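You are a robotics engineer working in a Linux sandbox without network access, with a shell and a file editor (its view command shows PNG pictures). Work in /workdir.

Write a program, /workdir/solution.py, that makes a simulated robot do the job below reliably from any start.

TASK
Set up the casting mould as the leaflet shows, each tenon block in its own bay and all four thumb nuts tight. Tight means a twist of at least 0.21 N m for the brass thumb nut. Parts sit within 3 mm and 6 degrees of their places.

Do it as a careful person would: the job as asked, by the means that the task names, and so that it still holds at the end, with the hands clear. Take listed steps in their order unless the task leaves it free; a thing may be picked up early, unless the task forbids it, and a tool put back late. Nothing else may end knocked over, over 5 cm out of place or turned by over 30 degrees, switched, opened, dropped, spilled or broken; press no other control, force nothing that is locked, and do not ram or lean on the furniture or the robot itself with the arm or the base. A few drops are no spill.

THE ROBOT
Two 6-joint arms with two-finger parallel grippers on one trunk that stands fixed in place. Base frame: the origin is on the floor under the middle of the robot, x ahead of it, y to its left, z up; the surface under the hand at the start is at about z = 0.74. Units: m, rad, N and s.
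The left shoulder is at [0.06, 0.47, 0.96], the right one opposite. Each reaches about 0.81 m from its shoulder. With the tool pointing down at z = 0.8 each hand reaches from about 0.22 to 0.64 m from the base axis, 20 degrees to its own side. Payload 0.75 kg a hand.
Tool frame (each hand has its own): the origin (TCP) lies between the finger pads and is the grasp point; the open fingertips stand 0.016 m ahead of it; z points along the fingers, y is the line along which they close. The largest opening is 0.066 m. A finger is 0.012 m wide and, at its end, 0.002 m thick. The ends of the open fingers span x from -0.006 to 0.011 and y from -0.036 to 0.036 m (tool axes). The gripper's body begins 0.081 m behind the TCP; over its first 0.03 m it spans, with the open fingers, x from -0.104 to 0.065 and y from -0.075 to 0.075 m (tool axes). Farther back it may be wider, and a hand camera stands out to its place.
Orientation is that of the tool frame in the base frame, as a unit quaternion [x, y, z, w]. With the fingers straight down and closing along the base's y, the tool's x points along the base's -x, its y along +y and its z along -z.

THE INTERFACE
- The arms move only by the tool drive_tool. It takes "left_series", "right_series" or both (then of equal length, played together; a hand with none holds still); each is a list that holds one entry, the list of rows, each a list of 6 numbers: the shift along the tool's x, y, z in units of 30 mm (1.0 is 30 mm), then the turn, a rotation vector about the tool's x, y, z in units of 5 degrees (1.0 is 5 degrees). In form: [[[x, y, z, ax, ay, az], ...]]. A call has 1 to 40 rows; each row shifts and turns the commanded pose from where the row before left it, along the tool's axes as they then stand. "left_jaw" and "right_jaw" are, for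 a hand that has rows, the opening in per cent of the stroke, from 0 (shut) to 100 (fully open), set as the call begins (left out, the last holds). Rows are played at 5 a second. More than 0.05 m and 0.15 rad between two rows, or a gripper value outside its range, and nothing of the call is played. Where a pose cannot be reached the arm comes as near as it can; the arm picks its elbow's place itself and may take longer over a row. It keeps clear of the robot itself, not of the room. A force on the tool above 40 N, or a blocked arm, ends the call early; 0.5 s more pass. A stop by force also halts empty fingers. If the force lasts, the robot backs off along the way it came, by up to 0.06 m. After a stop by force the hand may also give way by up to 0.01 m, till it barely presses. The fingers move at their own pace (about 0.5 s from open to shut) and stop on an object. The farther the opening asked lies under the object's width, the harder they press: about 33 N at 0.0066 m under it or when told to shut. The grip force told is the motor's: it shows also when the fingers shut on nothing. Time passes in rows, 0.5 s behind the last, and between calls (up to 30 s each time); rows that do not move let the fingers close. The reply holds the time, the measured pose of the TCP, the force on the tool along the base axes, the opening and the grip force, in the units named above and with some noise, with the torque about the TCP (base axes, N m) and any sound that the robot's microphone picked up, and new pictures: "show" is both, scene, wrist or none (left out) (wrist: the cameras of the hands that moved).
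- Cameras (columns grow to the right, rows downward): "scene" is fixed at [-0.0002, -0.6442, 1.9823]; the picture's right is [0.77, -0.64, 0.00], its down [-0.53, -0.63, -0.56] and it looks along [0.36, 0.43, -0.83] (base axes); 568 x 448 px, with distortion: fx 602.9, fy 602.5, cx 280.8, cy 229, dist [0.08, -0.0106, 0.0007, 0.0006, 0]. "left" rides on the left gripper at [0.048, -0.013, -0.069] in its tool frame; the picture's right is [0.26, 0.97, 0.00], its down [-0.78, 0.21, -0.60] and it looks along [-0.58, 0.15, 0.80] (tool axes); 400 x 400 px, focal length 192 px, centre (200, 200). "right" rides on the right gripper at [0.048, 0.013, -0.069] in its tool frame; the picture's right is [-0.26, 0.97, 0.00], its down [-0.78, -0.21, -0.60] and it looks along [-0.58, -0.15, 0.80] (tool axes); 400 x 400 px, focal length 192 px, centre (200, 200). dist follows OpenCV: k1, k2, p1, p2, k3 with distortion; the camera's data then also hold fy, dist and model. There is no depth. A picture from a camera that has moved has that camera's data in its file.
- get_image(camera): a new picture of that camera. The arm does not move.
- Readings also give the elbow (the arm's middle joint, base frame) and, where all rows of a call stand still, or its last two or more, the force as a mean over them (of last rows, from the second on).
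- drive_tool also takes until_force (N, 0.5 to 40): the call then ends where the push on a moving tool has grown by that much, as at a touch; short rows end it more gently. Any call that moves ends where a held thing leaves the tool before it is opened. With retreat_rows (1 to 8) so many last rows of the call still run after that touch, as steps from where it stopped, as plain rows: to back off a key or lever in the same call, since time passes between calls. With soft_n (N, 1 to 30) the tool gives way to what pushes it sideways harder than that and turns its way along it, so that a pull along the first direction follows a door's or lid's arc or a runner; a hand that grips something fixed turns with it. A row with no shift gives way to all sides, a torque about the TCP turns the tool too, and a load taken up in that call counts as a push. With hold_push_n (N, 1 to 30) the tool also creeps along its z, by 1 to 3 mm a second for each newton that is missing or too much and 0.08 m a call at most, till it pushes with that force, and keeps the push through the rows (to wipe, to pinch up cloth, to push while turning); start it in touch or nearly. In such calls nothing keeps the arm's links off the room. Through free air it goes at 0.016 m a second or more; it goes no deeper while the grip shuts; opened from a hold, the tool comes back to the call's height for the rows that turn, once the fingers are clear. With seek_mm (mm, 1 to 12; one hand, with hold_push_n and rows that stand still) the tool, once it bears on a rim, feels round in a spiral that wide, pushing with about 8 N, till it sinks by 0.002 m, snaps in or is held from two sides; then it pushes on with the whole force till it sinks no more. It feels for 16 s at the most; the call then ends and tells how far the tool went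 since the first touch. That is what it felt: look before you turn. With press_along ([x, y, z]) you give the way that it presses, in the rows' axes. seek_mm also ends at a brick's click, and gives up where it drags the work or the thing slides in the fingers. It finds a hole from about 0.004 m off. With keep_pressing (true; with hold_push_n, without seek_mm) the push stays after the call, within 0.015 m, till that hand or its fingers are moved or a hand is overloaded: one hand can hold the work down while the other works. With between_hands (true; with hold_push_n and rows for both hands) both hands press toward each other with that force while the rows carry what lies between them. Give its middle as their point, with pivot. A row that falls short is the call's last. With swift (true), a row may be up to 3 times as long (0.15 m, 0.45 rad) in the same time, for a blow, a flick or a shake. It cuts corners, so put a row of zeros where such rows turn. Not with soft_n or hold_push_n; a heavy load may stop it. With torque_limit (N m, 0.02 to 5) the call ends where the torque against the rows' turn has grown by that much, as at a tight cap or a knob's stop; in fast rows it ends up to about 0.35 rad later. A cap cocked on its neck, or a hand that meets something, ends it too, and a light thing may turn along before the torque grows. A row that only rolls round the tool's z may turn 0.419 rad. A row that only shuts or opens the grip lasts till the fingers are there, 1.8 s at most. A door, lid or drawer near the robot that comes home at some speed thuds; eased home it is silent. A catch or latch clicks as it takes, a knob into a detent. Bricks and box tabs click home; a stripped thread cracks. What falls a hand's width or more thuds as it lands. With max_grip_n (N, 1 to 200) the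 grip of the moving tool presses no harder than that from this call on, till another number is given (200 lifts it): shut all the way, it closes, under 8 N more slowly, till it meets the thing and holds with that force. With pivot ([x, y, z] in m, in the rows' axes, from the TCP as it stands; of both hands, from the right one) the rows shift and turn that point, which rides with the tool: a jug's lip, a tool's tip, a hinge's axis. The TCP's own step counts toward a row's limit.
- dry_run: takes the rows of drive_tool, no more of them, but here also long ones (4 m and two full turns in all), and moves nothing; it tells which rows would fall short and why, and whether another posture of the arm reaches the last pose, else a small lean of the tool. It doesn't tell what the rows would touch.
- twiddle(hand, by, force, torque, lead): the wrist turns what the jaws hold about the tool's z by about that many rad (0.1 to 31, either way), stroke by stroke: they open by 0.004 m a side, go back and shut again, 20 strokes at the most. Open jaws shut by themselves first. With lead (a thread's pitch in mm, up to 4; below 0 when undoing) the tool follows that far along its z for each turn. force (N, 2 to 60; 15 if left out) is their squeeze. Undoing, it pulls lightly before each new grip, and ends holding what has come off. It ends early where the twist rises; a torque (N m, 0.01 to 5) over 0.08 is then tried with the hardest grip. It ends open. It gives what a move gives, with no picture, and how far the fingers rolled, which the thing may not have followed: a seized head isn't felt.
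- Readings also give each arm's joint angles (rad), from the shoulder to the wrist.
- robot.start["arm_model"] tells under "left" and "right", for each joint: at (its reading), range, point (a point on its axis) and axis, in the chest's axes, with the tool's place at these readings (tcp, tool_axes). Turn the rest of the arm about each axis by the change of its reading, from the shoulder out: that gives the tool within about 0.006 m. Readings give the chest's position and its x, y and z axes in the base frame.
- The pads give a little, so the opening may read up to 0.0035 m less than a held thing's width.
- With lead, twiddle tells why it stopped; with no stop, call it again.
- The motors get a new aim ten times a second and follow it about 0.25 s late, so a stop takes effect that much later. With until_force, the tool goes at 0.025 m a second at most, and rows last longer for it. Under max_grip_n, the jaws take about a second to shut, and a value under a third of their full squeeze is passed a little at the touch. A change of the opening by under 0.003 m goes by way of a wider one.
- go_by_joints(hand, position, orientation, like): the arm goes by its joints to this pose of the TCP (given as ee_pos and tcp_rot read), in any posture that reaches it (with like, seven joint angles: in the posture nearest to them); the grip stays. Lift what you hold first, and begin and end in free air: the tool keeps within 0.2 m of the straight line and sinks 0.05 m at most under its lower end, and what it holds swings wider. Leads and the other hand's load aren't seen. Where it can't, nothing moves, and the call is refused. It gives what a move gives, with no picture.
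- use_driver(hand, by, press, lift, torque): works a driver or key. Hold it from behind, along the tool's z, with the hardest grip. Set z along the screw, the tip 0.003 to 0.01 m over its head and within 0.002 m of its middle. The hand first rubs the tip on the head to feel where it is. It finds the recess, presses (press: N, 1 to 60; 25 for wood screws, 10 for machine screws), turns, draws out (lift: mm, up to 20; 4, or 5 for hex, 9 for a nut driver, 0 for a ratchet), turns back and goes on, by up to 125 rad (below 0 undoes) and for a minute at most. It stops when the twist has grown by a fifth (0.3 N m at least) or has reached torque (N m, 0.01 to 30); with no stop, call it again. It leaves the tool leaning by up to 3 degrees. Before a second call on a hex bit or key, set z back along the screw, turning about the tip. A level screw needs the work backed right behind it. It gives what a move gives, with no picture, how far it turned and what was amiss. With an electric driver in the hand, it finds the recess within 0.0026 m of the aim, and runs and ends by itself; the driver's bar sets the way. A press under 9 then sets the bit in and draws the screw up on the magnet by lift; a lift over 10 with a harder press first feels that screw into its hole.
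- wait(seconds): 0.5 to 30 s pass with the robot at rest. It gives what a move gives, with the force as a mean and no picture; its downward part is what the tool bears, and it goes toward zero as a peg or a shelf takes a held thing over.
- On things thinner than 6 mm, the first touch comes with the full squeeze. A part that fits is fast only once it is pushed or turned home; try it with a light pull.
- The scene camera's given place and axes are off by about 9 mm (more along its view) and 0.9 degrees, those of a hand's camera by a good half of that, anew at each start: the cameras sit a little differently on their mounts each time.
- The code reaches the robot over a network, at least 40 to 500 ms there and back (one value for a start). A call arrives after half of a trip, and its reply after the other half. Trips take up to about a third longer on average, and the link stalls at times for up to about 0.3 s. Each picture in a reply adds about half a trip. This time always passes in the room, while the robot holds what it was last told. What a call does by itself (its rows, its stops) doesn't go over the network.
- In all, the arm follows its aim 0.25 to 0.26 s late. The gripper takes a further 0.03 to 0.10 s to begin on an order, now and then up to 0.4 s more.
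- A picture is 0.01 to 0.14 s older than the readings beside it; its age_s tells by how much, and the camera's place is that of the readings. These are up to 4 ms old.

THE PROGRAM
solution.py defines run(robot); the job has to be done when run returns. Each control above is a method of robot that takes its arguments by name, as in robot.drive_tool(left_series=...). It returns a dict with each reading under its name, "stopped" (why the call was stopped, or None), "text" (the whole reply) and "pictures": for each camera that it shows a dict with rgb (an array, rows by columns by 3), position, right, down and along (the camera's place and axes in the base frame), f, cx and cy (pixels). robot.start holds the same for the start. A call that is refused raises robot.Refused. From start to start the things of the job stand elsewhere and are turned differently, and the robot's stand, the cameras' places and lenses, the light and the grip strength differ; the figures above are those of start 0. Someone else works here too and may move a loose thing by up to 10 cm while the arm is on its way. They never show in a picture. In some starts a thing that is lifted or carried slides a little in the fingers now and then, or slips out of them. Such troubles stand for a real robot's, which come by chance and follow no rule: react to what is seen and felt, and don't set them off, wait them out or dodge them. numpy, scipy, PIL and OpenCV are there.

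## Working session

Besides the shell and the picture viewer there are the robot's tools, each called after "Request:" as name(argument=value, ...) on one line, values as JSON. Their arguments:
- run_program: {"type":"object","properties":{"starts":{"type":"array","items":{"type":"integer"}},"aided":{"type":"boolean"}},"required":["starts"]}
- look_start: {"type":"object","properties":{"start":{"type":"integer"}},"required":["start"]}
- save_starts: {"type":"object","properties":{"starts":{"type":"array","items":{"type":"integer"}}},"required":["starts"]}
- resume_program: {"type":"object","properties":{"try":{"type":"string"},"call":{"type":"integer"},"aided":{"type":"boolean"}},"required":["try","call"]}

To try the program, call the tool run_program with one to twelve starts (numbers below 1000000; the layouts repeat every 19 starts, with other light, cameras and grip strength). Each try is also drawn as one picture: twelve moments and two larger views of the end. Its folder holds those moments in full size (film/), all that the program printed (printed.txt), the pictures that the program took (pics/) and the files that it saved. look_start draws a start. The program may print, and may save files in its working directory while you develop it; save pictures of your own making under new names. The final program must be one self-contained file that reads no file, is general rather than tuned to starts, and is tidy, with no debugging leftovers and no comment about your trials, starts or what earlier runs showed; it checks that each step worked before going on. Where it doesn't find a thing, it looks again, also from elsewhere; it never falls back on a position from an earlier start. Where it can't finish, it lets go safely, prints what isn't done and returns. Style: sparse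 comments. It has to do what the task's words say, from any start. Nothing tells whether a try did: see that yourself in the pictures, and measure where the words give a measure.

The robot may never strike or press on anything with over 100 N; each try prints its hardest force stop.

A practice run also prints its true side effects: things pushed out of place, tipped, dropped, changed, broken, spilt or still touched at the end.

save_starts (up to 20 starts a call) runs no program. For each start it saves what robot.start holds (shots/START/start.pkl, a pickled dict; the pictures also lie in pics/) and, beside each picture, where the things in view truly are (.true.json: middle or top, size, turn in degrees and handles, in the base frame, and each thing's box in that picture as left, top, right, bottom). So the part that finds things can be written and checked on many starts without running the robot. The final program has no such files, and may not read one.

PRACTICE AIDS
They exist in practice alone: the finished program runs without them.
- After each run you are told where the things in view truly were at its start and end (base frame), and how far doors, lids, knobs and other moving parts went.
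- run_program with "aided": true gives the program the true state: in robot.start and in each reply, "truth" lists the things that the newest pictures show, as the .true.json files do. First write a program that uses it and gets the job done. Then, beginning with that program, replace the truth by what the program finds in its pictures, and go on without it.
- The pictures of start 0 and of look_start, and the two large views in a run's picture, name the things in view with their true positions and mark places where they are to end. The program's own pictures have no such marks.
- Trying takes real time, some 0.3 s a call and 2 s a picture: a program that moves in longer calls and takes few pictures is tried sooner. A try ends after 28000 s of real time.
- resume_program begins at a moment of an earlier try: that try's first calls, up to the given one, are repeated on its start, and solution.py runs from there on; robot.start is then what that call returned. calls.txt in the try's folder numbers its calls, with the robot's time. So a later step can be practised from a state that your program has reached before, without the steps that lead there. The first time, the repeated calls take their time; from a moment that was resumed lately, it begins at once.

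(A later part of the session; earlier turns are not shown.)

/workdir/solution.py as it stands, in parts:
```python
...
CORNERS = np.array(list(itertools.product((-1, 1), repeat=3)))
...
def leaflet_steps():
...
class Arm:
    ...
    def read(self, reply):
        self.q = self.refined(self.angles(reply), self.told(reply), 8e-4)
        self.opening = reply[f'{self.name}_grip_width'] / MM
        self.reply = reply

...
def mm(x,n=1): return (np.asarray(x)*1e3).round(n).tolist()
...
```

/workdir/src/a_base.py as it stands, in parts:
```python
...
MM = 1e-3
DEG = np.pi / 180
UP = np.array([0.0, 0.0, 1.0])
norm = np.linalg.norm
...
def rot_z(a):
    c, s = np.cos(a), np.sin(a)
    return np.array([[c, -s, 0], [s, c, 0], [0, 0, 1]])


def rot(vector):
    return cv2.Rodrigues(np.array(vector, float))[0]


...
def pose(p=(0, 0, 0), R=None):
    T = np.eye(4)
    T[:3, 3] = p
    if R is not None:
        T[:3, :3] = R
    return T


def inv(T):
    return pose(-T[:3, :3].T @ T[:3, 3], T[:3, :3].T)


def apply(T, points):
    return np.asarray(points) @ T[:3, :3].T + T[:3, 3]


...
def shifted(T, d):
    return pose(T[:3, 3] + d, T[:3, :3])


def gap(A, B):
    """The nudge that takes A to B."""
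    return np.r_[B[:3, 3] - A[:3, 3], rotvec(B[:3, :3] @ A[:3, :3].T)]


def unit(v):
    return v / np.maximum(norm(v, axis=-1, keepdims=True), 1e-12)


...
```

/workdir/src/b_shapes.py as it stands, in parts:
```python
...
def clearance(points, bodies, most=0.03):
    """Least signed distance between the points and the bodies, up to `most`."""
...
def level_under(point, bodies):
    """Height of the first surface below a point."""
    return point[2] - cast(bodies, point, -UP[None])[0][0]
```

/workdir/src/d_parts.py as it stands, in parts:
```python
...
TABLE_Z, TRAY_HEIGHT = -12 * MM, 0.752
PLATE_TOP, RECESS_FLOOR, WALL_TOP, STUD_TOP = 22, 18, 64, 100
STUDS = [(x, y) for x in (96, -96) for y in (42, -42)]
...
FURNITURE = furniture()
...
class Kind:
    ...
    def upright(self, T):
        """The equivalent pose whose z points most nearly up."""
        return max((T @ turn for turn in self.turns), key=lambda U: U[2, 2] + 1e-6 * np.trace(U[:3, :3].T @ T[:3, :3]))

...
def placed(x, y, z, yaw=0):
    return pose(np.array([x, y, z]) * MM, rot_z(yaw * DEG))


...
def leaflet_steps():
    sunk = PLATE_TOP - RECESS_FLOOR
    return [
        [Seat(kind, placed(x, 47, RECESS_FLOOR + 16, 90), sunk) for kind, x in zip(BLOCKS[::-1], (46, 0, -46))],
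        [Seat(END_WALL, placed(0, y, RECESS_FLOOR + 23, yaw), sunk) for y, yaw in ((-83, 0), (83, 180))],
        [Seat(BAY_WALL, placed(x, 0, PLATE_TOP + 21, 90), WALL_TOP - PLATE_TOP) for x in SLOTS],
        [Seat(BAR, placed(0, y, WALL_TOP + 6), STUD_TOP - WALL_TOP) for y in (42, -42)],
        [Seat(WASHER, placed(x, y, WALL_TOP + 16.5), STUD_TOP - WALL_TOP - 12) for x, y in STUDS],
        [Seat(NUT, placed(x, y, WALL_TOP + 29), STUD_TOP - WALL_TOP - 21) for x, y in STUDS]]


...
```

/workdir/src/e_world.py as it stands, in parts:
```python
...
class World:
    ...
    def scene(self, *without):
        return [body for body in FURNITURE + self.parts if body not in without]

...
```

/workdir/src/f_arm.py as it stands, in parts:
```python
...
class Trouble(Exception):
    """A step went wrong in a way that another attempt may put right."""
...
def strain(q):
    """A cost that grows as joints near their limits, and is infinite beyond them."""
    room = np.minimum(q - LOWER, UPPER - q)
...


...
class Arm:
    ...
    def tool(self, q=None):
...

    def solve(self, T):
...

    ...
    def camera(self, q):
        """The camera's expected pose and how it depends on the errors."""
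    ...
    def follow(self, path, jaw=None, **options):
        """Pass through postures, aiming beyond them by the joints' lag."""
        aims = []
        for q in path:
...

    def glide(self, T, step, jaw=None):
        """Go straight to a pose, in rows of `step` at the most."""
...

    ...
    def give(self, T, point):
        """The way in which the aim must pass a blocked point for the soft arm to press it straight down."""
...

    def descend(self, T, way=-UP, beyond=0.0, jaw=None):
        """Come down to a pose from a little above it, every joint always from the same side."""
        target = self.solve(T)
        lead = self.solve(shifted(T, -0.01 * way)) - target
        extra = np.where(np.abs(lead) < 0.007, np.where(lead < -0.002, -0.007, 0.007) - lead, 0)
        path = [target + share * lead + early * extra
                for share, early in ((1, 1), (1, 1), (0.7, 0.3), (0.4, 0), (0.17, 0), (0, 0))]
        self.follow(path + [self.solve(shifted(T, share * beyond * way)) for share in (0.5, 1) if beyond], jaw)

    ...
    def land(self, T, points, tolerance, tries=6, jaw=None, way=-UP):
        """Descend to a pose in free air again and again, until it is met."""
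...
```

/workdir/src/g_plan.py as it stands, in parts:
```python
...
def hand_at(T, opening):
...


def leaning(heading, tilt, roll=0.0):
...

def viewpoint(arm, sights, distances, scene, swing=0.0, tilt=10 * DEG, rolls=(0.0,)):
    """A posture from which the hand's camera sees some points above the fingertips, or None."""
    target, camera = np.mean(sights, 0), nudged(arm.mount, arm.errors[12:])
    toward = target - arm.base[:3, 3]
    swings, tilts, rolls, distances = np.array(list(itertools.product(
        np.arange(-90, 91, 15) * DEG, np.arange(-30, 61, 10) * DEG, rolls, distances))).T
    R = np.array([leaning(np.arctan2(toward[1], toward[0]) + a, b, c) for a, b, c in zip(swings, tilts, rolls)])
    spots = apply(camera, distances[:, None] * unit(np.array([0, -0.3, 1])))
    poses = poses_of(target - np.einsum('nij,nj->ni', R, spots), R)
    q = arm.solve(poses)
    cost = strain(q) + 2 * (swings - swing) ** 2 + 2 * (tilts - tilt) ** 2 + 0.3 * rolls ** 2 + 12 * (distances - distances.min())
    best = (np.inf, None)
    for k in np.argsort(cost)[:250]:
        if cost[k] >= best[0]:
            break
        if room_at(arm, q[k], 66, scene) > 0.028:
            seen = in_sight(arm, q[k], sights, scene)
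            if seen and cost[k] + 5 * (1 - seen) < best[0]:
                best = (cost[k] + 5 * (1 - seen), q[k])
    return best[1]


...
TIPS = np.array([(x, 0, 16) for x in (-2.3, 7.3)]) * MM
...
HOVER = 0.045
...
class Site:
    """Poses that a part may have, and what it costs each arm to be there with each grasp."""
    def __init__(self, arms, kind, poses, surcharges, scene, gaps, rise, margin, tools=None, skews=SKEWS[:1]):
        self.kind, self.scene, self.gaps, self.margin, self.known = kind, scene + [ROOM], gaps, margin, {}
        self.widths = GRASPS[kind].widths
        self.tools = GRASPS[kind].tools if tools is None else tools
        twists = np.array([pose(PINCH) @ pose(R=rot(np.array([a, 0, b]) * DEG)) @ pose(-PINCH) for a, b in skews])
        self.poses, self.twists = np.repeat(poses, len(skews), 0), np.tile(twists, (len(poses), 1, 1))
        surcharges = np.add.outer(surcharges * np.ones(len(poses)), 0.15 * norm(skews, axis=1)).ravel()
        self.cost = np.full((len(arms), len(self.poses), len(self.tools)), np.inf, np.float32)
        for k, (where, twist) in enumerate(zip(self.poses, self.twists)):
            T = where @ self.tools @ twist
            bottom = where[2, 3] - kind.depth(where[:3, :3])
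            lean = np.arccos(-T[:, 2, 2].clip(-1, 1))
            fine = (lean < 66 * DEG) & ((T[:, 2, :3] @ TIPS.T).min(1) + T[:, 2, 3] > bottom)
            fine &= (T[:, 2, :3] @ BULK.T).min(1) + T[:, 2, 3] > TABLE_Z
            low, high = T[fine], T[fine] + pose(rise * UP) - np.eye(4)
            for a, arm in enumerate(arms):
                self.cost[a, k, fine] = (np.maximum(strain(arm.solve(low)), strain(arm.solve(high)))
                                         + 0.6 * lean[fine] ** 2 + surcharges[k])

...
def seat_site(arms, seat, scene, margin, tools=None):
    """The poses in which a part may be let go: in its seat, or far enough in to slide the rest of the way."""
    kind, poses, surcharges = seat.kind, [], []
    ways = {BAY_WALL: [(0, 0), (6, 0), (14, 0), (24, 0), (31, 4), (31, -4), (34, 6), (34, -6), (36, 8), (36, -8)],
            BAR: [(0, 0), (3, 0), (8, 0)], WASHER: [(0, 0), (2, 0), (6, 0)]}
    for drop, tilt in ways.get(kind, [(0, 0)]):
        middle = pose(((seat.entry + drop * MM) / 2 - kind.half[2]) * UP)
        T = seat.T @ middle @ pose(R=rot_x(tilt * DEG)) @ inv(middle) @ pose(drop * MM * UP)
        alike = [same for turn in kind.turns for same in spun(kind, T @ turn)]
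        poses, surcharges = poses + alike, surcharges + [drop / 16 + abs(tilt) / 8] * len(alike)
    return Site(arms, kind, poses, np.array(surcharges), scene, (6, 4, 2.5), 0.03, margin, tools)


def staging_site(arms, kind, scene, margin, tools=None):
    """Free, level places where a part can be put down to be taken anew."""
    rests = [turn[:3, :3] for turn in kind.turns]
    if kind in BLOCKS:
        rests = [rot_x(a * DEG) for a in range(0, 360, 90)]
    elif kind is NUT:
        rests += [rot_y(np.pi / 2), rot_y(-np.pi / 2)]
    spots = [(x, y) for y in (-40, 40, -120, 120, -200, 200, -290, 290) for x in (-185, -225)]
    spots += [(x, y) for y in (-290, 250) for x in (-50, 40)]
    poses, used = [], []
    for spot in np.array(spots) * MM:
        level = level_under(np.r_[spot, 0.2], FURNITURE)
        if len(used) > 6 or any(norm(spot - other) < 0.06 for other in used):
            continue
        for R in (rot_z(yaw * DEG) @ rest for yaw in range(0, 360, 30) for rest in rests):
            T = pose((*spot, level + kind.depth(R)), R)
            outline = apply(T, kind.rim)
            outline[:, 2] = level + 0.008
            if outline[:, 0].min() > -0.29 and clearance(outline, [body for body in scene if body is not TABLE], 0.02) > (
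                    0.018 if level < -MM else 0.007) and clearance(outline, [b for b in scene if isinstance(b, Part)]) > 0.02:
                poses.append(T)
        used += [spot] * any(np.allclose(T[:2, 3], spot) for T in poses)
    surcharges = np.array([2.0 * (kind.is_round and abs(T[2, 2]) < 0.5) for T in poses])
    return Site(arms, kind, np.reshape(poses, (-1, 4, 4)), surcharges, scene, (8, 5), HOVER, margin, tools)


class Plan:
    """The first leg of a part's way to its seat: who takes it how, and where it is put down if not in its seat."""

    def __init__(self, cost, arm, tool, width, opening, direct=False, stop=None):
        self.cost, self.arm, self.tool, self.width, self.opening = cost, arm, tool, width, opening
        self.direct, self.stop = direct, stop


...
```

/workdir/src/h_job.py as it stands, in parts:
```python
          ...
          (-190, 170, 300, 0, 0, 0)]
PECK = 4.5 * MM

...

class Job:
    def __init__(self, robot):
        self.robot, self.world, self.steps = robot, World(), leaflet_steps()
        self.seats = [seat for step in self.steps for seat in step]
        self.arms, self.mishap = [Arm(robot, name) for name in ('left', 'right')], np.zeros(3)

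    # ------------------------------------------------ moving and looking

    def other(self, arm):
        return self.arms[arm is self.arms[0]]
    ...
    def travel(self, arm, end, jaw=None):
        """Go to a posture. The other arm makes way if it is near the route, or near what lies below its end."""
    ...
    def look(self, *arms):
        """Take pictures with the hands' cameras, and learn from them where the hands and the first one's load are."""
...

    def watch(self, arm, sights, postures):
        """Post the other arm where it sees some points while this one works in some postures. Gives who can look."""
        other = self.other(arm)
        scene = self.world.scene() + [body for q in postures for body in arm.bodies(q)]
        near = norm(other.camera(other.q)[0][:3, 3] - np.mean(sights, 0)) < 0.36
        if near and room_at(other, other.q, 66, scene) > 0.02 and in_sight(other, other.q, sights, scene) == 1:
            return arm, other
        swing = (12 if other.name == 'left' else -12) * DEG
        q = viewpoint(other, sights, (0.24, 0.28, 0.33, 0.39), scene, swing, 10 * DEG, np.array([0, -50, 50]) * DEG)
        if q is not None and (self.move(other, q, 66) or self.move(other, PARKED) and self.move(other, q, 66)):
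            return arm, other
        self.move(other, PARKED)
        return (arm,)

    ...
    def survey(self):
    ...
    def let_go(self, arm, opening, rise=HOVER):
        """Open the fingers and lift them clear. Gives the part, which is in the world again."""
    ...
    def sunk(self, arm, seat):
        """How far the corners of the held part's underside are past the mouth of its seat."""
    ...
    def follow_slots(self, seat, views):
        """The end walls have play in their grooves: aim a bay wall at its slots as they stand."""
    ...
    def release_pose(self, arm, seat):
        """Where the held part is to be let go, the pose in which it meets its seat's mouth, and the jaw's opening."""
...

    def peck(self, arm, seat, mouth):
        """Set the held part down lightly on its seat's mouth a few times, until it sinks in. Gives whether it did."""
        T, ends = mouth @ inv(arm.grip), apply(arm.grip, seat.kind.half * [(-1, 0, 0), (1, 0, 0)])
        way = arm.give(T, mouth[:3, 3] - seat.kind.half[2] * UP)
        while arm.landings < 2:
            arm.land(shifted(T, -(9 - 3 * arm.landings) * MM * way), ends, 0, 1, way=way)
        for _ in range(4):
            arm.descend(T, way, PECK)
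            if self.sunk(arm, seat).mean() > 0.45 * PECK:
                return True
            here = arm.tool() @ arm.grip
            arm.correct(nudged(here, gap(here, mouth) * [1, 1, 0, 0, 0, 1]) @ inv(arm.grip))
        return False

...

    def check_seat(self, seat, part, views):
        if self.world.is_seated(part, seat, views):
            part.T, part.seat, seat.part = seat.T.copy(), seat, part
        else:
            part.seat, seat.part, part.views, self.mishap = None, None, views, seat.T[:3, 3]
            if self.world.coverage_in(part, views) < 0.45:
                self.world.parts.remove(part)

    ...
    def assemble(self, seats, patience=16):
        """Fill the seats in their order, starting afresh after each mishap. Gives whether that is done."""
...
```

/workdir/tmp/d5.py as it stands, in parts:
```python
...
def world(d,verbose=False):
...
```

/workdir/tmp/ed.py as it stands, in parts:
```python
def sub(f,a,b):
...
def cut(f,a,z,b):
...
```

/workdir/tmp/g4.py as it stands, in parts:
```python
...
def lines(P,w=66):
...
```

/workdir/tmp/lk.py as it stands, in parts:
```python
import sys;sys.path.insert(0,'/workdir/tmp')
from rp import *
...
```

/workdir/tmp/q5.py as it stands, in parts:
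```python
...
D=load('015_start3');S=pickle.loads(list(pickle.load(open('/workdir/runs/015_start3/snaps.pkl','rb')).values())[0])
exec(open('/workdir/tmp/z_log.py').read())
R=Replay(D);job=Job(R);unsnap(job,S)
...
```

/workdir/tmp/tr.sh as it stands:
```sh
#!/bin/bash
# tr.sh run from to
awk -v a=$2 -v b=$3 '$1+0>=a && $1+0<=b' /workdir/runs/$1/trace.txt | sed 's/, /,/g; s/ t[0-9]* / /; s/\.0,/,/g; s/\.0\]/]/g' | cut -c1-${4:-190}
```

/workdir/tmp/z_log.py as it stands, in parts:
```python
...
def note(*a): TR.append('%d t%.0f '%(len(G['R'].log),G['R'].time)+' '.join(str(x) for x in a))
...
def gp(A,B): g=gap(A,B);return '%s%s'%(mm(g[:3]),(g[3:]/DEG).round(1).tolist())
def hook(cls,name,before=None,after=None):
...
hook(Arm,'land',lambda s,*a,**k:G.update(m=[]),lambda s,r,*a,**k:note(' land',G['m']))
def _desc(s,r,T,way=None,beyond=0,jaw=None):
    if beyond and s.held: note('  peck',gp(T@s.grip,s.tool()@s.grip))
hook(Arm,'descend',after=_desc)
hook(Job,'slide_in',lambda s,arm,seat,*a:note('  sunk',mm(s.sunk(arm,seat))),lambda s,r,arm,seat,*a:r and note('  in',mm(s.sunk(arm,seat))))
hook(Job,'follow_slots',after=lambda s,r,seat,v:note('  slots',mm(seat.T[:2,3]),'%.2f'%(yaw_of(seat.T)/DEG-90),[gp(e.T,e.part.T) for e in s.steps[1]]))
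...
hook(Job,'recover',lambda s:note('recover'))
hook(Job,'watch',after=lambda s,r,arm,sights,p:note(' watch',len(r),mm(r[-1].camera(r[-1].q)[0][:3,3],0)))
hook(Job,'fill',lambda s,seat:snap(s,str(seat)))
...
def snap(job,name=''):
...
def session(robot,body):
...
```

```bash
cd /workdir; export OPENBLAS_NUM_THREADS=1
python3 - <<'E'
import sys;sys.path.insert(0,'/workdir/tmp')
from ed import *
f='src/d_parts.py'
sub(f,"= 22, 18, 64, 100","= 22, 17, 64, 100")
sub(f,"placed(x, 0, PLATE_TOP + 21, 90), WALL_TOP - PLATE_TOP)","placed(x, 0, PLATE_TOP + 21, 90), RECESS_FLOOR + 46 - PLATE_TOP)")
f='src/g_plan.py'
sub(f,"def viewpoint(arm, sights, distances, scene, swing=0.0, tilt=10 * DEG, rolls=(0.0,)):\n    \"\"\"A posture from which the hand's camera sees some points above the fingertips, or None.\"\"\"",
"def viewpoint(arm, sights, distances, scene, swing=0.0, tilt=10 * DEG, rolls=(0.0,), across=np.zeros(3)):\n    \"\"\"A posture from which the hand's camera sees some points, looking across a direction if it can, or None.\"\"\"")
sub(f,"    best = (np.inf, None)\n    for k in np.argsort(cost)[:250]:","    cost += 5 * (unit(target - (poses @ camera)[:, :3, 3]) @ across) ** 2\n    best = (np.inf, None)\n    for k in np.argsort(cost)[:250]:")
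sub(f,"            fine = (lean < 66 * DEG) & ((T[:, 2, :3] @ TIPS.T).min(1) + T[:, 2, 3] > bottom)",
"            fine = (lean < 66 * DEG) & ((T[:, 2, :3] @ TIPS.T).min(1) + T[:, 2, 3] > bottom - (tools is not None))")
sub(f,"BAR: [(0, 0), (3, 0), (8, 0)], WASHER: [(0, 0), (2, 0), (6, 0)]}","BAR: [(0, 0), (3, 0), (8, 0)], WASHER: [(0, 0), (2, 0), (6, 0)], NUT: [(seat.entry / MM, 0)]}")
sub(f,"surcharges + [drop / 16 + abs(tilt) / 8] * len(alike)","surcharges + [(drop / 16 + abs(tilt) / 8) * (kind is not NUT)] * len(alike)")
cut(f,"    spots = [(x, y) for y in (-40, 40,","class Plan:",'''    options = [(R, 2.0 * (kind.is_round and abs(R[2, 2]) < 0.5), kind.depth(R)) for R in rests]
    if tools is not None:
        options += [(R, 6.0, kind.depth(R)) for R in (leaning(0, tilt * DEG) @ tools[0, :3, :3].T for tilt in (0, 25))]
        options = [(R, cost, max(depth, margin + MM - (apply(tools[0], TIPS) @ R[2]).min())) for R, cost, depth in options]
    spots = [(x, y) for y in (-40, 40, -120, 120, -200, 200, -290, 290) for x in (-185, -225)]
    spots += [(x, y) for y in (-290, 250) for x in (-50, 40)]
    poses, surcharges, used = [], [], []
    for spot in np.array(spots) * MM:
        level = level_under(np.r_[spot, 0.2], FURNITURE)
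        if len(used) > 6 or any(norm(spot - other) < 0.06 for other in used):
            continue
        for yaw, (R, cost, depth) in itertools.product(range(0, 360, 30), options):
            T = pose((*spot, level + depth), rot_z(yaw * DEG) @ R)
            outline = apply(T, kind.rim)
            outline[:, 2] = level + 0.008
            if outline[:, 0].min() > -0.29 and clearance(outline, [body for body in scene if body is not TABLE], 0.02) > (
                    0.018 if level < -MM else 0.007) and clearance(outline, [b for b in scene if isinstance(b, Part)]) > 0.02:
                poses, surcharges = poses + [T], surcharges + [cost]
        used += [spot] * any(np.allclose(T[:2, 3], spot) for T in poses)
    return Site(arms, kind, np.reshape(poses, (-1, 4, 4)), np.array(surcharges), scene, (8, 5), HOVER, margin, tools)


''')
f='src/h_job.py'
sub(f,"PECK = 4.5 * MM","""PECK = 7 * MM
# For entering corner first, along and across a part: how far it dips and how far short it lands (mm).
DIPS = {END_WALL: ((3, 1.7), (2, 1.8)), BAY_WALL: ((3, 1.2), (1.2, 1.8)), **dict.fromkeys(BLOCKS, ((2.5, 2.5), (2.5, 2.5)))}""")
sub(f,"    def watch(self, arm, sights, postures):","    def watch(self, arm, sights, postures, across):")
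sub(f,"        near = norm(other.camera(other.q)[0][:3, 3] - np.mean(sights, 0)) < 0.36\n","        line = other.camera(other.q)[0][:3, 3] - np.mean(sights, 0)\n        near = norm(line) < 0.33 and abs(unit(line) @ across) < 0.45\n")
sub(f,"np.array([0, -50, 50]) * DEG)\n        if q is not None and (self.move","np.array([0, -50, 50]) * DEG, across)\n        if q is not None and (self.move")
cut(f,"    def peck(self","    def check_seat(",'''    def peck(self, arm, seat, mouth, attempt):
        """Bring the held part to its seat's mouth and work it in under a light push. Gives whether it sank."""
        kind, to_tool = seat.kind, inv(arm.grip)
        way = arm.give(mouth @ to_tool, mouth[:3, 3] - kind.half[2] * UP)
        for turn in range(attempt, attempt + 4):
            moves = corner_first(kind, mouth, way, turn) if kind in DIPS else stirring(mouth, way, turn)
            q = arm.solve(moves[0] @ to_tool)
            if np.isfinite(strain(q)) and clearance(hand_at(moves[0] @ to_tool, arm.width), self.world.scene(), MM) > 0:
                break
        else:
            moves = stirring(mouth, way, attempt)
        arm.land(moves[0] @ to_tool, apply(arm.grip, kind.half * [(-1, 0, -1), (1, 0, -1)]), 1.3 * MM, 3, way=way)
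        arm.follow([arm.solve(T @ to_tool) for T in moves[1:]])
        return self.sunk(arm, seat).mean() > 3.2 * MM

    def slide_in(self, arm, seat, goal, mouth, eyes):
        """Take a part that has entered on down in growing steps, while all of it follows. Gives whether it did."""
        way, depth, sent = unit(gap(mouth, goal)[:3]), norm(gap(mouth, goal)[:3]), PECK
        while (self.sunk(arm, seat) @ (0.5 * np.eye(4) + 0.125)).min() > 0.52 * min(sent, depth):
            if sent >= depth:
                return True
            sent = min(2.5 * sent, depth)
            arm.glide(shifted(mouth, sent * way) @ inv(arm.grip), 4 * MM)
            self.look(*eyes)
        return False

    def hover(self, arm, seat):
        """Hold a part over its seat, with the other arm watching if that helps. Gives who can look."""
        goal, mouth, _ = self.release_pose(arm, seat)
        kind, tools = seat.kind, np.array([shifted(mouth, 0.022 * UP), shifted(mouth, 0.05 * UP), goal]) @ inv(arm.grip)
        self.travel(arm, arm.solve(tools[0]))
        sights = apply(kind.upright(mouth), kind.half * [(-0.9, 0, 0.3), (0.9, 0, 0.3), (0, 0, -1)])
        across = unit(arm.camera(arm.q)[0][:3, 3] - mouth[:3, 3]) if kind.is_round else mouth[:3, 0]
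        return (arm,) if kind in BLOCKS else self.watch(arm, sights, arm.solve(tools), across)

    def insert(self, arm, seat):
        eyes = None
        for attempt in range(14):
            goal, mouth, opening = self.release_pose(arm, seat)
            off = gap(arm.tool() @ arm.grip, mouth)
            if eyes is None or norm(off[:2]) > 0.012 or norm(off[3:]) > 0.3:
                eyes = self.hover(arm, seat)
            else:
                self.peck(arm, seat, mouth, attempt)
            views = self.look(*eyes)
            if self.slide_in(arm, seat, goal, mouth, eyes):
                part = self.let_go(arm, opening, HOVER + (mouth[2, 3] - goal[2, 3]) / 2)
                self.check_seat(seat, part, self.look(*eyes))
                return
            if self.sunk(arm, seat).max() > -5 * MM:
                arm.glide(shifted(arm.tool(), (self.sunk(arm, seat).max() + 9 * MM) * UP), 4 * MM)
                views = self.look(*eyes)
            if seat.kind is BAY_WALL:
                self.follow_slots(seat, views)
        raise Trouble(f'the {seat.kind.name} does not go in')

''')
sub(f,"class Job:\n",'''def corner_first(kind, mouth, way, turn):
    """Poses that dip a corner of a part into its seat, slide it against the seat's corner and set the part level."""
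    signs = np.array([(1, 1), (-1, -1), (1, -1), (-1, 1)][turn % 4])
    (dip, short), axes = np.array(DIPS[kind]) * MM * signs, kind.upright(mouth)[:3, :2]
    corner = mouth[:3, 3] + axes @ (signs * kind.half[:2]) - kind.half[2] * UP
    tilt, short, push = np.cross(UP, axes @ (dip / (2 * kind.half[:2]))), axes @ short, axes @ signs * 2.2 * MM
    steps = [(-3, 0, 1), (-1, 0, 1), (1, 0, 1), (3, 0, 1), (4.5, 0.3, 1), (5.5, 0.65, 1), (6.5, 1, 1), (8, 1, 1), (9, 0.9, 0.7),
             (9, 0.7, 0.3), (9, 0.55, 0), (9, 0.5, 0)]
    return [pose(corner + share * (short + push) - short + min(depth, 4) * MM * (way + UP) - depth * MM * UP, rot(tilted * tilt))
            @ pose(-corner) @ mouth for depth, share, tilted in steps]


def stirring(mouth, way, turn):
    """Poses that set a part on its studs and stir it about while bearing down."""
    angles = 2.4 * turn + np.arange(14) * 0.9
    radii = np.sin(np.linspace(0.5, np.pi, 14)) * min(1.2 + 0.3 * turn, 3) * MM
    steps = [depth * MM * way for depth in (-3, -1, 1, 3, 5)]
    steps += [PECK * way + radius * rot_z(angle)[0] for angle, radius in zip(angles, radii)]
    return [shifted(mouth, step) for step in steps]


class Job:
''')
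f='src/f_arm.py'
sub(f,"def descend(self, T, way=-UP, beyond=0.0, jaw=None):","def descend(self, T, way=-UP, jaw=None):")
sub(f,"self.follow(path + [self.solve(shifted(T, share * beyond * way)) for share in (0.5, 1) if beyond], jaw)","self.follow(path, jaw)")
f='tmp/z_log.py'
cut(f,"def _desc(","hook(Job,'slide_in'","hook(Job,'peck',after=lambda s,r,arm,seat,mouth,k:note('  peck',k%4,gp(mouth,arm.tool()@arm.grip)))\n")
sub(f,"lambda s,r,arm,sights,p:note(' watch'","lambda s,r,arm,sights,*p:note(' watch'")
E
cat > tmp/t2.py <<'E'
def body(job):
    if not RESUME: job.survey()
    job.assemble(job.seats[:15],6)
    snap(job,'nuts')
def run(robot): session(robot,body)
E
./mk.sh tmp/z_log.py tmp/t2.py; ls tmp/*.py | tr '\n' ' '; cat tmp/fake*.py 2>/dev/null | head -50
```

```text
tmp/c1.py tmp/c2.py tmp/c3.py tmp/c4.py tmp/c5.py tmp/c6.py tmp/d1.py tmp/d2.py tmp/d3.py tmp/d4.py tmp/d5.py tmp/d6.py tmp/d7.py tmp/ed.py tmp/fake.py tmp/g1.py tmp/g2.py tmp/g3.py tmp/g4.py tmp/lc.py tmp/lg.py tmp/lk.py tmp/p1.py tmp/p2.py tmp/p3.py tmp/q1.py tmp/q10.py tmp/q11.py tmp/q12.py tmp/q2.py tmp/q3.py tmp/q4.py tmp/q5.py tmp/q6.py tmp/q7.py tmp/q8.py tmp/q9.py tmp/res.py tmp/rp.py tmp/sm.py tmp/t1.py tmp/t2.py tmp/t3.py tmp/t4.py tmp/z_log.py # smoke test without the simulator: replays a survey, then pretends that the arm follows and shows blank pictures
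from rp import *
```

```bash
cd /workdir; export OPENBLAS_NUM_THREADS=1; python3 - <<'E'
exec(open('solution.py').read())
S=leaflet_steps()
for s in (S[0][0],S[1][0],S[2][0]):
    m=shifted(s.T,s.entry*UP);M=corner_first(s.kind,m,unit(np.array([.3,0,-1])),0)
    print([mm(apply(T,s.kind.half*CORNERS[::2])[:,2]-m[2,3]+s.kind.half[2]) for T in (M[0],M[3],M[-1])],mm(gap(m,M[0])[:3]),mm(gap(m,M[-1])[:3]))
print(len(stirring(m,-UP,1)))
E
```

```text
[[7.9, 5.4, 5.4, 2.9], [2.1, -0.4, -0.4, -2.9], [-8.8, -8.8, -8.8, -8.8]] [0.3, -1.5, 5.3] [1.3, -0.1, -8.8]
[[7.6, 5.9, 4.6, 2.9], [1.8, 0.1, -1.2, -2.9], [-8.8, -8.8, -8.8, -8.8]] [-2.4, 0.8, 5.1] [1.2, 0.2, -8.8]
[[7.1, 5.9, 4.1, 2.9], [1.3, 0.1, -1.7, -2.9], [-8.8, -8.8, -8.8, -8.8]] [-1.7, -0.8, 4.8] [0.9, 0.5, -8.8]
19
```

Request:
run_program(starts=[3,10,4,2,1,6])

```text
start 3: the program ran to its end; ended at 935 s after 510 calls; force stops 0; side effects: none; picture: runs/021_start3/film.png
truly, at the start (base frame, m): red tenon block middle [0.497, -0.4, 0.756], turned 165.0 degrees; green tenon block middle [0.31, -0.202, 0.756], turned -18.0 degrees; blue tenon block middle [0.349, -0.338, 0.762], turned 165.0 degrees; yellow end wall middle [0.581, 0.277, 0.775], turned -90.0 degrees; yellow end wall middle [0.628, 0.277, 0.775], turned -90.0 degrees; white bay wall middle [0.397, 0.277, 0.773], turned -90.0 degrees; white bay wall middle [0.442, 0.277, 0.773], turned -90.0 degrees; white bay wall middle [0.487, 0.277, 0.773], turned -90.0 degrees; white bay wall middle [0.532, 0.277, 0.773], turned -90.0 degrees; aluminium clamp bar middle [0.51, -0.127, 0.768], turned -90.0 degrees; aluminium clamp bar middle [0.51, -0.183, 0.768], turned -90.0 degrees; thick red washer middle [0.363, -0.153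, 0.751], turned 21.0 degrees; thick red washer middle [0.412, -0.356, 0.756], turned -108.0 degrees; thick red washer middle [0.49, -0.325, 0.756], turned -70.0 degrees; thick red washer middle [0.337, -0.277, 0.744], turned -117.0 degrees; brass thumb nut middle [0.338, -0.055, 0.748], turned 172.0 degrees
truly, at the end (base frame, m): red tenon block middle [0.448, 0.068, 0.785], turned 90.0 degrees; green tenon block middle [0.496, 0.069, 0.785], turned -90.0 degrees; blue tenon block middle [0.542, 0.069, 0.785], turned -90.0 degrees; yellow end wall middle [0.494, -0.093, 0.78], turned -180.0 degrees; yellow end wall middle [0.263, -0.189, 0.748], turned 59.0 degrees; white bay wall middle [0.517, 0.018, 0.795], turned 90.0 degrees; white bay wall middle [0.565, 0.018, 0.795], turned 91.0 degrees; white bay wall middle [0.472, 0.014, 0.795], turned -90.0 degrees; white bay wall middle [0.315, 0.054, 0.761], turned -93.0 degrees; aluminium clamp bar middle [0.51, -0.128, 0.768], turned -90.0 degrees; aluminium clamp bar middle [0.51, -0.183, 0.768], turned -90.0 degrees; thick red washer middle [0.362, -0.153, 0.751], turned 21.0 degrees; thick red washer middle [0.412, -0.356, 0.756], turned -108.0 degrees; thick red washer middle [0.49, -0.325, 0.756], turned -70.0 degrees; thick red washer middle [0.337, -0.277, 0.744], turned -117.0 degrees; brass thumb nut middle [0.338, -0.055, 0.748], turned 172.0 degrees
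seated 5 troubles 1 cpu 181

start 10: the program ran to its end; ended at 1141 s after 640 calls; force stops 0; side effects: none; picture: runs/021_start10/film.png
truly, at the start (base frame, m): red tenon block middle [0.719, -0.271, 0.756], turned -163.0 degrees; green tenon block middle [0.378, -0.359, 0.756], turned 37.0 degrees; blue tenon block middle [0.319, -0.12, 0.756], turned 165.0 degrees; yellow end wall middle [0.581, 0.327, 0.775], turned -90.0 degrees; yellow end wall middle [0.628, 0.327, 0.775], turned -90.0 degrees; white bay wall middle [0.397, 0.327, 0.773], turned -90.0 degrees; white bay wall middle [0.442, 0.327, 0.773], turned -90.0 degrees; white bay wall middle [0.487, 0.327, 0.773], turned -90.0 degrees; white bay wall middle [0.532, 0.327, 0.773], turned -90.0 degrees; aluminium clamp bar middle [0.51, -0.077, 0.768], turned -90.0 degrees; aluminium clamp bar middle [0.51, -0.133, 0.768], turned -90.0 degrees; thick red washer middle [0.608, -0.4, 0.744], turned -130.0 degrees; thick red washer middle [0.578, -0.211, 0.756], turned 169.0 degrees; thick red washer middle [0.298, -0.27, 0.744], turned 107.0 degrees; thick red washer middle [0.251, -0.007, 0.744], turned 161.0 degrees; brass thumb nut middle [0.588, -0.323, 0.755], turned -179.0 degrees
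truly, at the end (base frame, m): red tenon block middle [0.448, 0.118, 0.785], turned -90.0 degrees; green tenon block middle [0.494, 0.118, 0.785], turned 90.0 degrees; blue tenon block middle [0.54, 0.118, 0.785], turned -90.0 degrees; yellow end wall middle [0.494, -0.011, 0.792], turned -180.0 degrees; yellow end wall middle [0.494, 0.155, 0.792], turned 0.0 degrees; white bay wall middle [0.425, 0.071, 0.795], turned -90.0 degrees; white bay wall middle [0.563, 0.071, 0.795], turned 90.0 degrees; white bay wall middle [0.471, 0.071, 0.795], turned -90.0 degrees; white bay wall middle [0.517, 0.071, 0.795], turned -90.0 degrees; aluminium clamp bar middle [0.495, 0.03, 0.822], turned -89.0 degrees; aluminium clamp bar middle [0.494, 0.114, 0.822], turned 90.0 degrees; thick red washer middle [0.591, 0.03, 0.832], turned -59.0 degrees; thick red washer middle [0.398, 0.114, 0.832], turned -115.0 degrees; thick red washer middle [0.398, 0.029, 0.832], turned -128.0 degrees; thick red washer middle [0.59, 0.113, 0.832], turned -104.0 degrees; brass thumb nut middle [0.588, -0.323, 0.755], turned -179.0 degrees
solution.py:2257: RuntimeWarning: invalid value encountered in arccos
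  p,part=r;note('plan',seat.kind.name,mm(part.T[:3,3],0),'tilt%.0f'%(tilt_of(part.T)/DEG),p.arm.name,'c%.1f'%p.cost,'lean%.0f'%np.degrees(np.arccos(-p.tool[2,2])),mm(apply(inv(part.T)@p.tool,PINCH),0),'direct' if p.direct else 'stop')
seated 15 troubles 0 cpu 150

start 4: the program ran to its end; ended at 340 s after 190 calls; force stops 1, the hardest at 40 N; side effects: tenon green is still touched; picture: runs/021_start4/film.png
truly, at the start (base frame, m): red tenon block middle [0.35, -0.262, 0.756], turned 158.0 degrees; green tenon block middle [0.425, -0.238, 0.768], turned -82.0 degrees; blue tenon block middle [0.561, -0.252, 0.768], turned -113.0 degrees; yellow end wall middle [0.631, 0.277, 0.775], turned -90.0 degrees; yellow end wall middle [0.678, 0.277, 0.775], turned -90.0 degrees; white bay wall middle [0.447, 0.277, 0.773], turned -90.0 degrees; white bay wall middle [0.492, 0.277, 0.773], turned -90.0 degrees; white bay wall middle [0.537, 0.277, 0.773], turned -90.0 degrees; white bay wall middle [0.582, 0.277, 0.773], turned -90.0 degrees; aluminium clamp bar middle [0.56, -0.127, 0.768], turned -90.0 degrees; aluminium clamp bar middle [0.665, -0.415, 0.746], turned -85.0 degrees; thick red washer middle [0.411, -0.355, 0.75], turned -130.0 degrees; thick red washer middle [0.326, -0.162, 0.744], turned 98.0 degrees; thick red washer middle [0.534, -0.173, 0.756], turned -130.0 degrees; thick red washer middle [0.337, 0.018, 0.744], turned 109.0 degrees; brass thumb nut middle [0.734, -0.262, 0.748], turned -41.0 degrees
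truly, at the end (base frame, m): red tenon block middle [0.35, -0.262, 0.756], turned 158.0 degrees; green tenon block middle [0.548, 0.073, 0.812], turned -89.0 degrees; blue tenon block middle [0.589, 0.071, 0.785], turned -90.0 degrees; yellow end wall middle [0.631, 0.277, 0.775], turned -90.0 degrees; white bay wall middle [0.447, 0.277, 0.773], turned -90.0 degrees; aluminium clamp bar middle [0.56, -0.127, 0.768], turned -90.0 degrees; aluminium clamp bar middle [0.665, -0.415, 0.746], turned -85.0 degrees; thick red washer middle [0.411, -0.355, 0.75], turned -129.0 degrees; thick red washer middle [0.326, -0.162, 0.744], turned 98.0 degrees; thick red washer middle [0.534, -0.173, 0.756], turned -130.0 degrees; thick red washer middle [0.337, 0.018, 0.744], turned 109.0 degrees; brass thumb nut middle [0.734, -0.262, 0.748], turned -41.0 degrees; brass thumb nut middle [0.621, -0.314, 0.76], turned -91.0 degrees; brass thumb nut middle [0.382, 0.223, 0.748], turned 147.0 degrees; brass thumb nut middle [0.366, 0.077, 0.748], turned 49.0 degrees; black mould base middle [0.544, 0.023, 0.802], turned -90.0 degrees
seated 1 troubles 4 cpu 33

start 2: the program ran to its end; ended at 3615 s after 1917 calls; force stops 0; side effects: none; picture: runs/021_start2/film.png
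truly, at the start (base frame, m): red tenon block middle [0.401, -0.195, 0.768], turned 93.0 degrees; green tenon block middle [0.46, -0.172, 0.768], turned -60.0 degrees; blue tenon block middle [0.701, -0.173, 0.756], turned -110.0 degrees; yellow end wall middle [0.581, 0.377, 0.775], turned -90.0 degrees; yellow end wall middle [0.629, 0.462, 0.775], turned -91.0 degrees; white bay wall middle [0.397, 0.377, 0.773], turned -90.0 degrees; white bay wall middle [0.442, 0.377, 0.773], turned -90.0 degrees; white bay wall middle [0.487, 0.377, 0.773], turned -90.0 degrees; white bay wall middle [0.532, 0.377, 0.773], turned -90.0 degrees; aluminium clamp bar middle [0.51, -0.027, 0.768], turned -90.0 degrees; aluminium clamp bar middle [0.562, -0.277, 0.746], turned 88.0 degrees; thick red washer middle [0.327, -0.14, 0.744], turned 8.0 degrees; thick red washer middle [0.539, -0.065, 0.756], turned -102.0 degrees; thick red washer middle [0.417, -0.097, 0.756], turned -11.0 degrees; thick red washer middle [0.564, -0.188, 0.756], turned -40.0 degrees; brass thumb nut middle [0.359, -0.024, 0.751], turned 128.0 degrees
truly, at the end (base frame, m): red tenon block middle [0.448, 0.17, 0.785], turned 90.0 degrees; green tenon block middle [0.495, 0.168, 0.785], turned -91.0 degrees; blue tenon block middle [0.541, 0.168, 0.785], turned 90.0 degrees; yellow end wall middle [0.478, 0.238, 0.804], turned 64.0 degrees; yellow end wall middle [0.495, 0.039, 0.792], turned 180.0 degrees; white bay wall middle [0.573, 0.123, 0.795], turned 83.0 degrees; white bay wall middle [0.442, 0.377, 0.773], turned -90.0 degrees; white bay wall middle [0.483, 0.377, 0.773], turned -90.0 degrees; white bay wall middle [0.536, 0.377, 0.773], turned -90.0 degrees; aluminium clamp bar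 middle [0.51, -0.027, 0.768], turned -90.0 degrees; aluminium clamp bar middle [0.562, -0.277, 0.746], turned 88.0 degrees; thick red washer middle [0.327, -0.14, 0.744], turned 8.0 degrees; thick red washer middle [0.539, -0.065, 0.756], turned -103.0 degrees; thick red washer middle [0.417, -0.097, 0.756], turned -11.0 degrees; thick red washer middle [0.564, -0.188, 0.756], turned -40.0 degrees; brass thumb nut middle [0.359, -0.024, 0.751], turned 129.0 degrees
seated 3 troubles 5 cpu 1172

start 1: the program ran to its end; ended at 1111 s after 613 calls; force stops 1, the hardest at 40 N; side effects: none; picture: runs/021_start1/film.png
truly, at the start (base frame, m): red tenon block middle [0.307, -0.15, 0.756], turned -5.0 degrees; green tenon block middle [0.391, -0.24, 0.768], turned 58.0 degrees; blue tenon block middle [0.521, -0.268, 0.768], turned -22.0 degrees; yellow end wall middle [0.581, 0.277, 0.775], turned -90.0 degrees; yellow end wall middle [0.628, 0.277, 0.775], turned -90.0 degrees; white bay wall middle [0.397, 0.277, 0.773], turned -90.0 degrees; white bay wall middle [0.442, 0.277, 0.773], turned -90.0 degrees; white bay wall middle [0.487, 0.277, 0.773], turned -90.0 degrees; white bay wall middle [0.532, 0.277, 0.773], turned -90.0 degrees; aluminium clamp bar middle [0.51, -0.127, 0.768], turned -90.0 degrees; aluminium clamp bar middle [0.51, -0.183, 0.768], turned -90.0 degrees; thick red washer middle [0.409, -0.327, 0.756], turned -58.0 degrees; thick red washer middle [0.497, -0.409, 0.744], turned 18.0 degrees; thick red washer middle [0.466, -0.333, 0.756], turned 65.0 degrees; thick red washer middle [0.425, -0.438, 0.744], turned -112.0 degrees; brass thumb nut middle [0.343, -0.377, 0.748], turned -104.0 degrees
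truly, at the end (base frame, m): red tenon block middle [0.449, 0.068, 0.785], turned 90.0 degrees; green tenon block middle [0.494, 0.068, 0.785], turned -90.0 degrees; blue tenon block middle [0.541, 0.069, 0.785], turned 90.0 degrees; yellow end wall middle [0.494, -0.061, 0.792], turned -180.0 degrees; yellow end wall middle [0.495, 0.105, 0.792], turned 0.0 degrees; white bay wall middle [0.425, 0.022, 0.795], turned -90.0 degrees; white bay wall middle [0.564, 0.021, 0.795], turned 90.0 degrees; white bay wall middle [0.471, 0.021, 0.795], turned -90.0 degrees; white bay wall middle [0.517, 0.021, 0.795], turned -90.0 degrees; aluminium clamp bar middle [0.495, 0.065, 0.822], turned -90.0 degrees; aluminium clamp bar middle [0.494, -0.02, 0.822], turned -90.0 degrees; thick red washer middle [0.398, 0.064, 0.832], turned 54.0 degrees; thick red washer middle [0.59, -0.019, 0.832], turned 113.0 degrees; thick red washer middle [0.591, 0.064, 0.832], turned 29.0 degrees; thick red washer middle [0.399, -0.02, 0.832], turned -57.0 degrees; brass thumb nut middle [0.343, -0.377, 0.748], turned -104.0 degrees
seated 15 troubles 3 cpu 143

start 6: the program ran to its end; ended at 842 s after 432 calls; force stops 1, the hardest at 40 N; side effects: none; picture: runs/021_start6/film.png
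truly, at the start (base frame, m): red tenon block middle [0.333, -0.305, 0.756], turned 84.0 degrees; green tenon block middle [0.519, -0.177, 0.768], turned -40.0 degrees; blue tenon block middle [0.718, -0.184, 0.756], turned -59.0 degrees; yellow end wall middle [0.581, 0.327, 0.775], turned -90.0 degrees; yellow end wall middle [0.628, 0.327, 0.775], turned -90.0 degrees; white bay wall middle [0.397, 0.327, 0.773], turned -90.0 degrees; white bay wall middle [0.442, 0.327, 0.773], turned -90.0 degrees; white bay wall middle [0.487, 0.327, 0.773], turned -90.0 degrees; white bay wall middle [0.532, 0.327, 0.773], turned -90.0 degrees; aluminium clamp bar middle [0.51, -0.077, 0.768], turned -90.0 degrees; aluminium clamp bar middle [0.641, -0.398, 0.746], turned 96.0 degrees; thick red washer middle [0.376, -0.36, 0.744], turned 57.0 degrees; thick red washer middle [0.592, -0.14, 0.756], turned -159.0 degrees; thick red washer middle [0.229, -0.018, 0.744], turned -112.0 degrees; thick red washer middle [0.335, -0.225, 0.744], turned 11.0 degrees; brass thumb nut middle [0.445, -0.291, 0.76], turned 128.0 degrees
truly, at the end (base frame, m): red tenon block middle [0.45, 0.12, 0.785], turned -90.0 degrees; green tenon block middle [0.495, 0.12, 0.785], turned 89.0 degrees; blue tenon block middle [0.541, 0.119, 0.785], turned 89.0 degrees; yellow end wall middle [0.27, -0.219, 0.763], turned -120.0 degrees; yellow end wall middle [0.495, 0.156, 0.792], turned 0.0 degrees; white bay wall middle [0.472, 0.073, 0.795], turned -90.0 degrees; white bay wall middle [0.564, 0.072, 0.795], turned 91.0 degrees; white bay wall middle [0.425, 0.074, 0.795], turned -90.0 degrees; white bay wall middle [0.519, 0.073, 0.795], turned -89.0 degrees; aluminium clamp bar middle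 [0.509, -0.086, 0.768], turned -89.0 degrees; aluminium clamp bar middle [0.641, -0.398, 0.746], turned 96.0 degrees; thick red washer middle [0.592, -0.14, 0.756], turned -159.0 degrees; thick red washer middle [0.229, -0.018, 0.744], turned -112.0 degrees; thick red washer middle [0.335, -0.225, 0.744], turned 11.0 degrees; brass thumb nut middle [0.355, -0.138, 0.754], turned -87.0 degrees; brass thumb nut middle [0.32, 0.34, 0.748], turned 68.0 degrees
solution.py:2257: RuntimeWarning: invalid value encountered in arccos
  p,part=r;note('plan',seat.kind.name,mm(part.T[:3,3],0),'tilt%.0f'%(tilt_of(part.T)/DEG),p.arm.name,'c%.1f'%p.cost,'lean%.0f'%np.degrees(np.arccos(-p.tool[2,2])),mm(apply(inv(part.T)@p.tool,PINCH),0),'direct' if p.direct else 'stop')
seated 8 troubles 4 cpu 111
```

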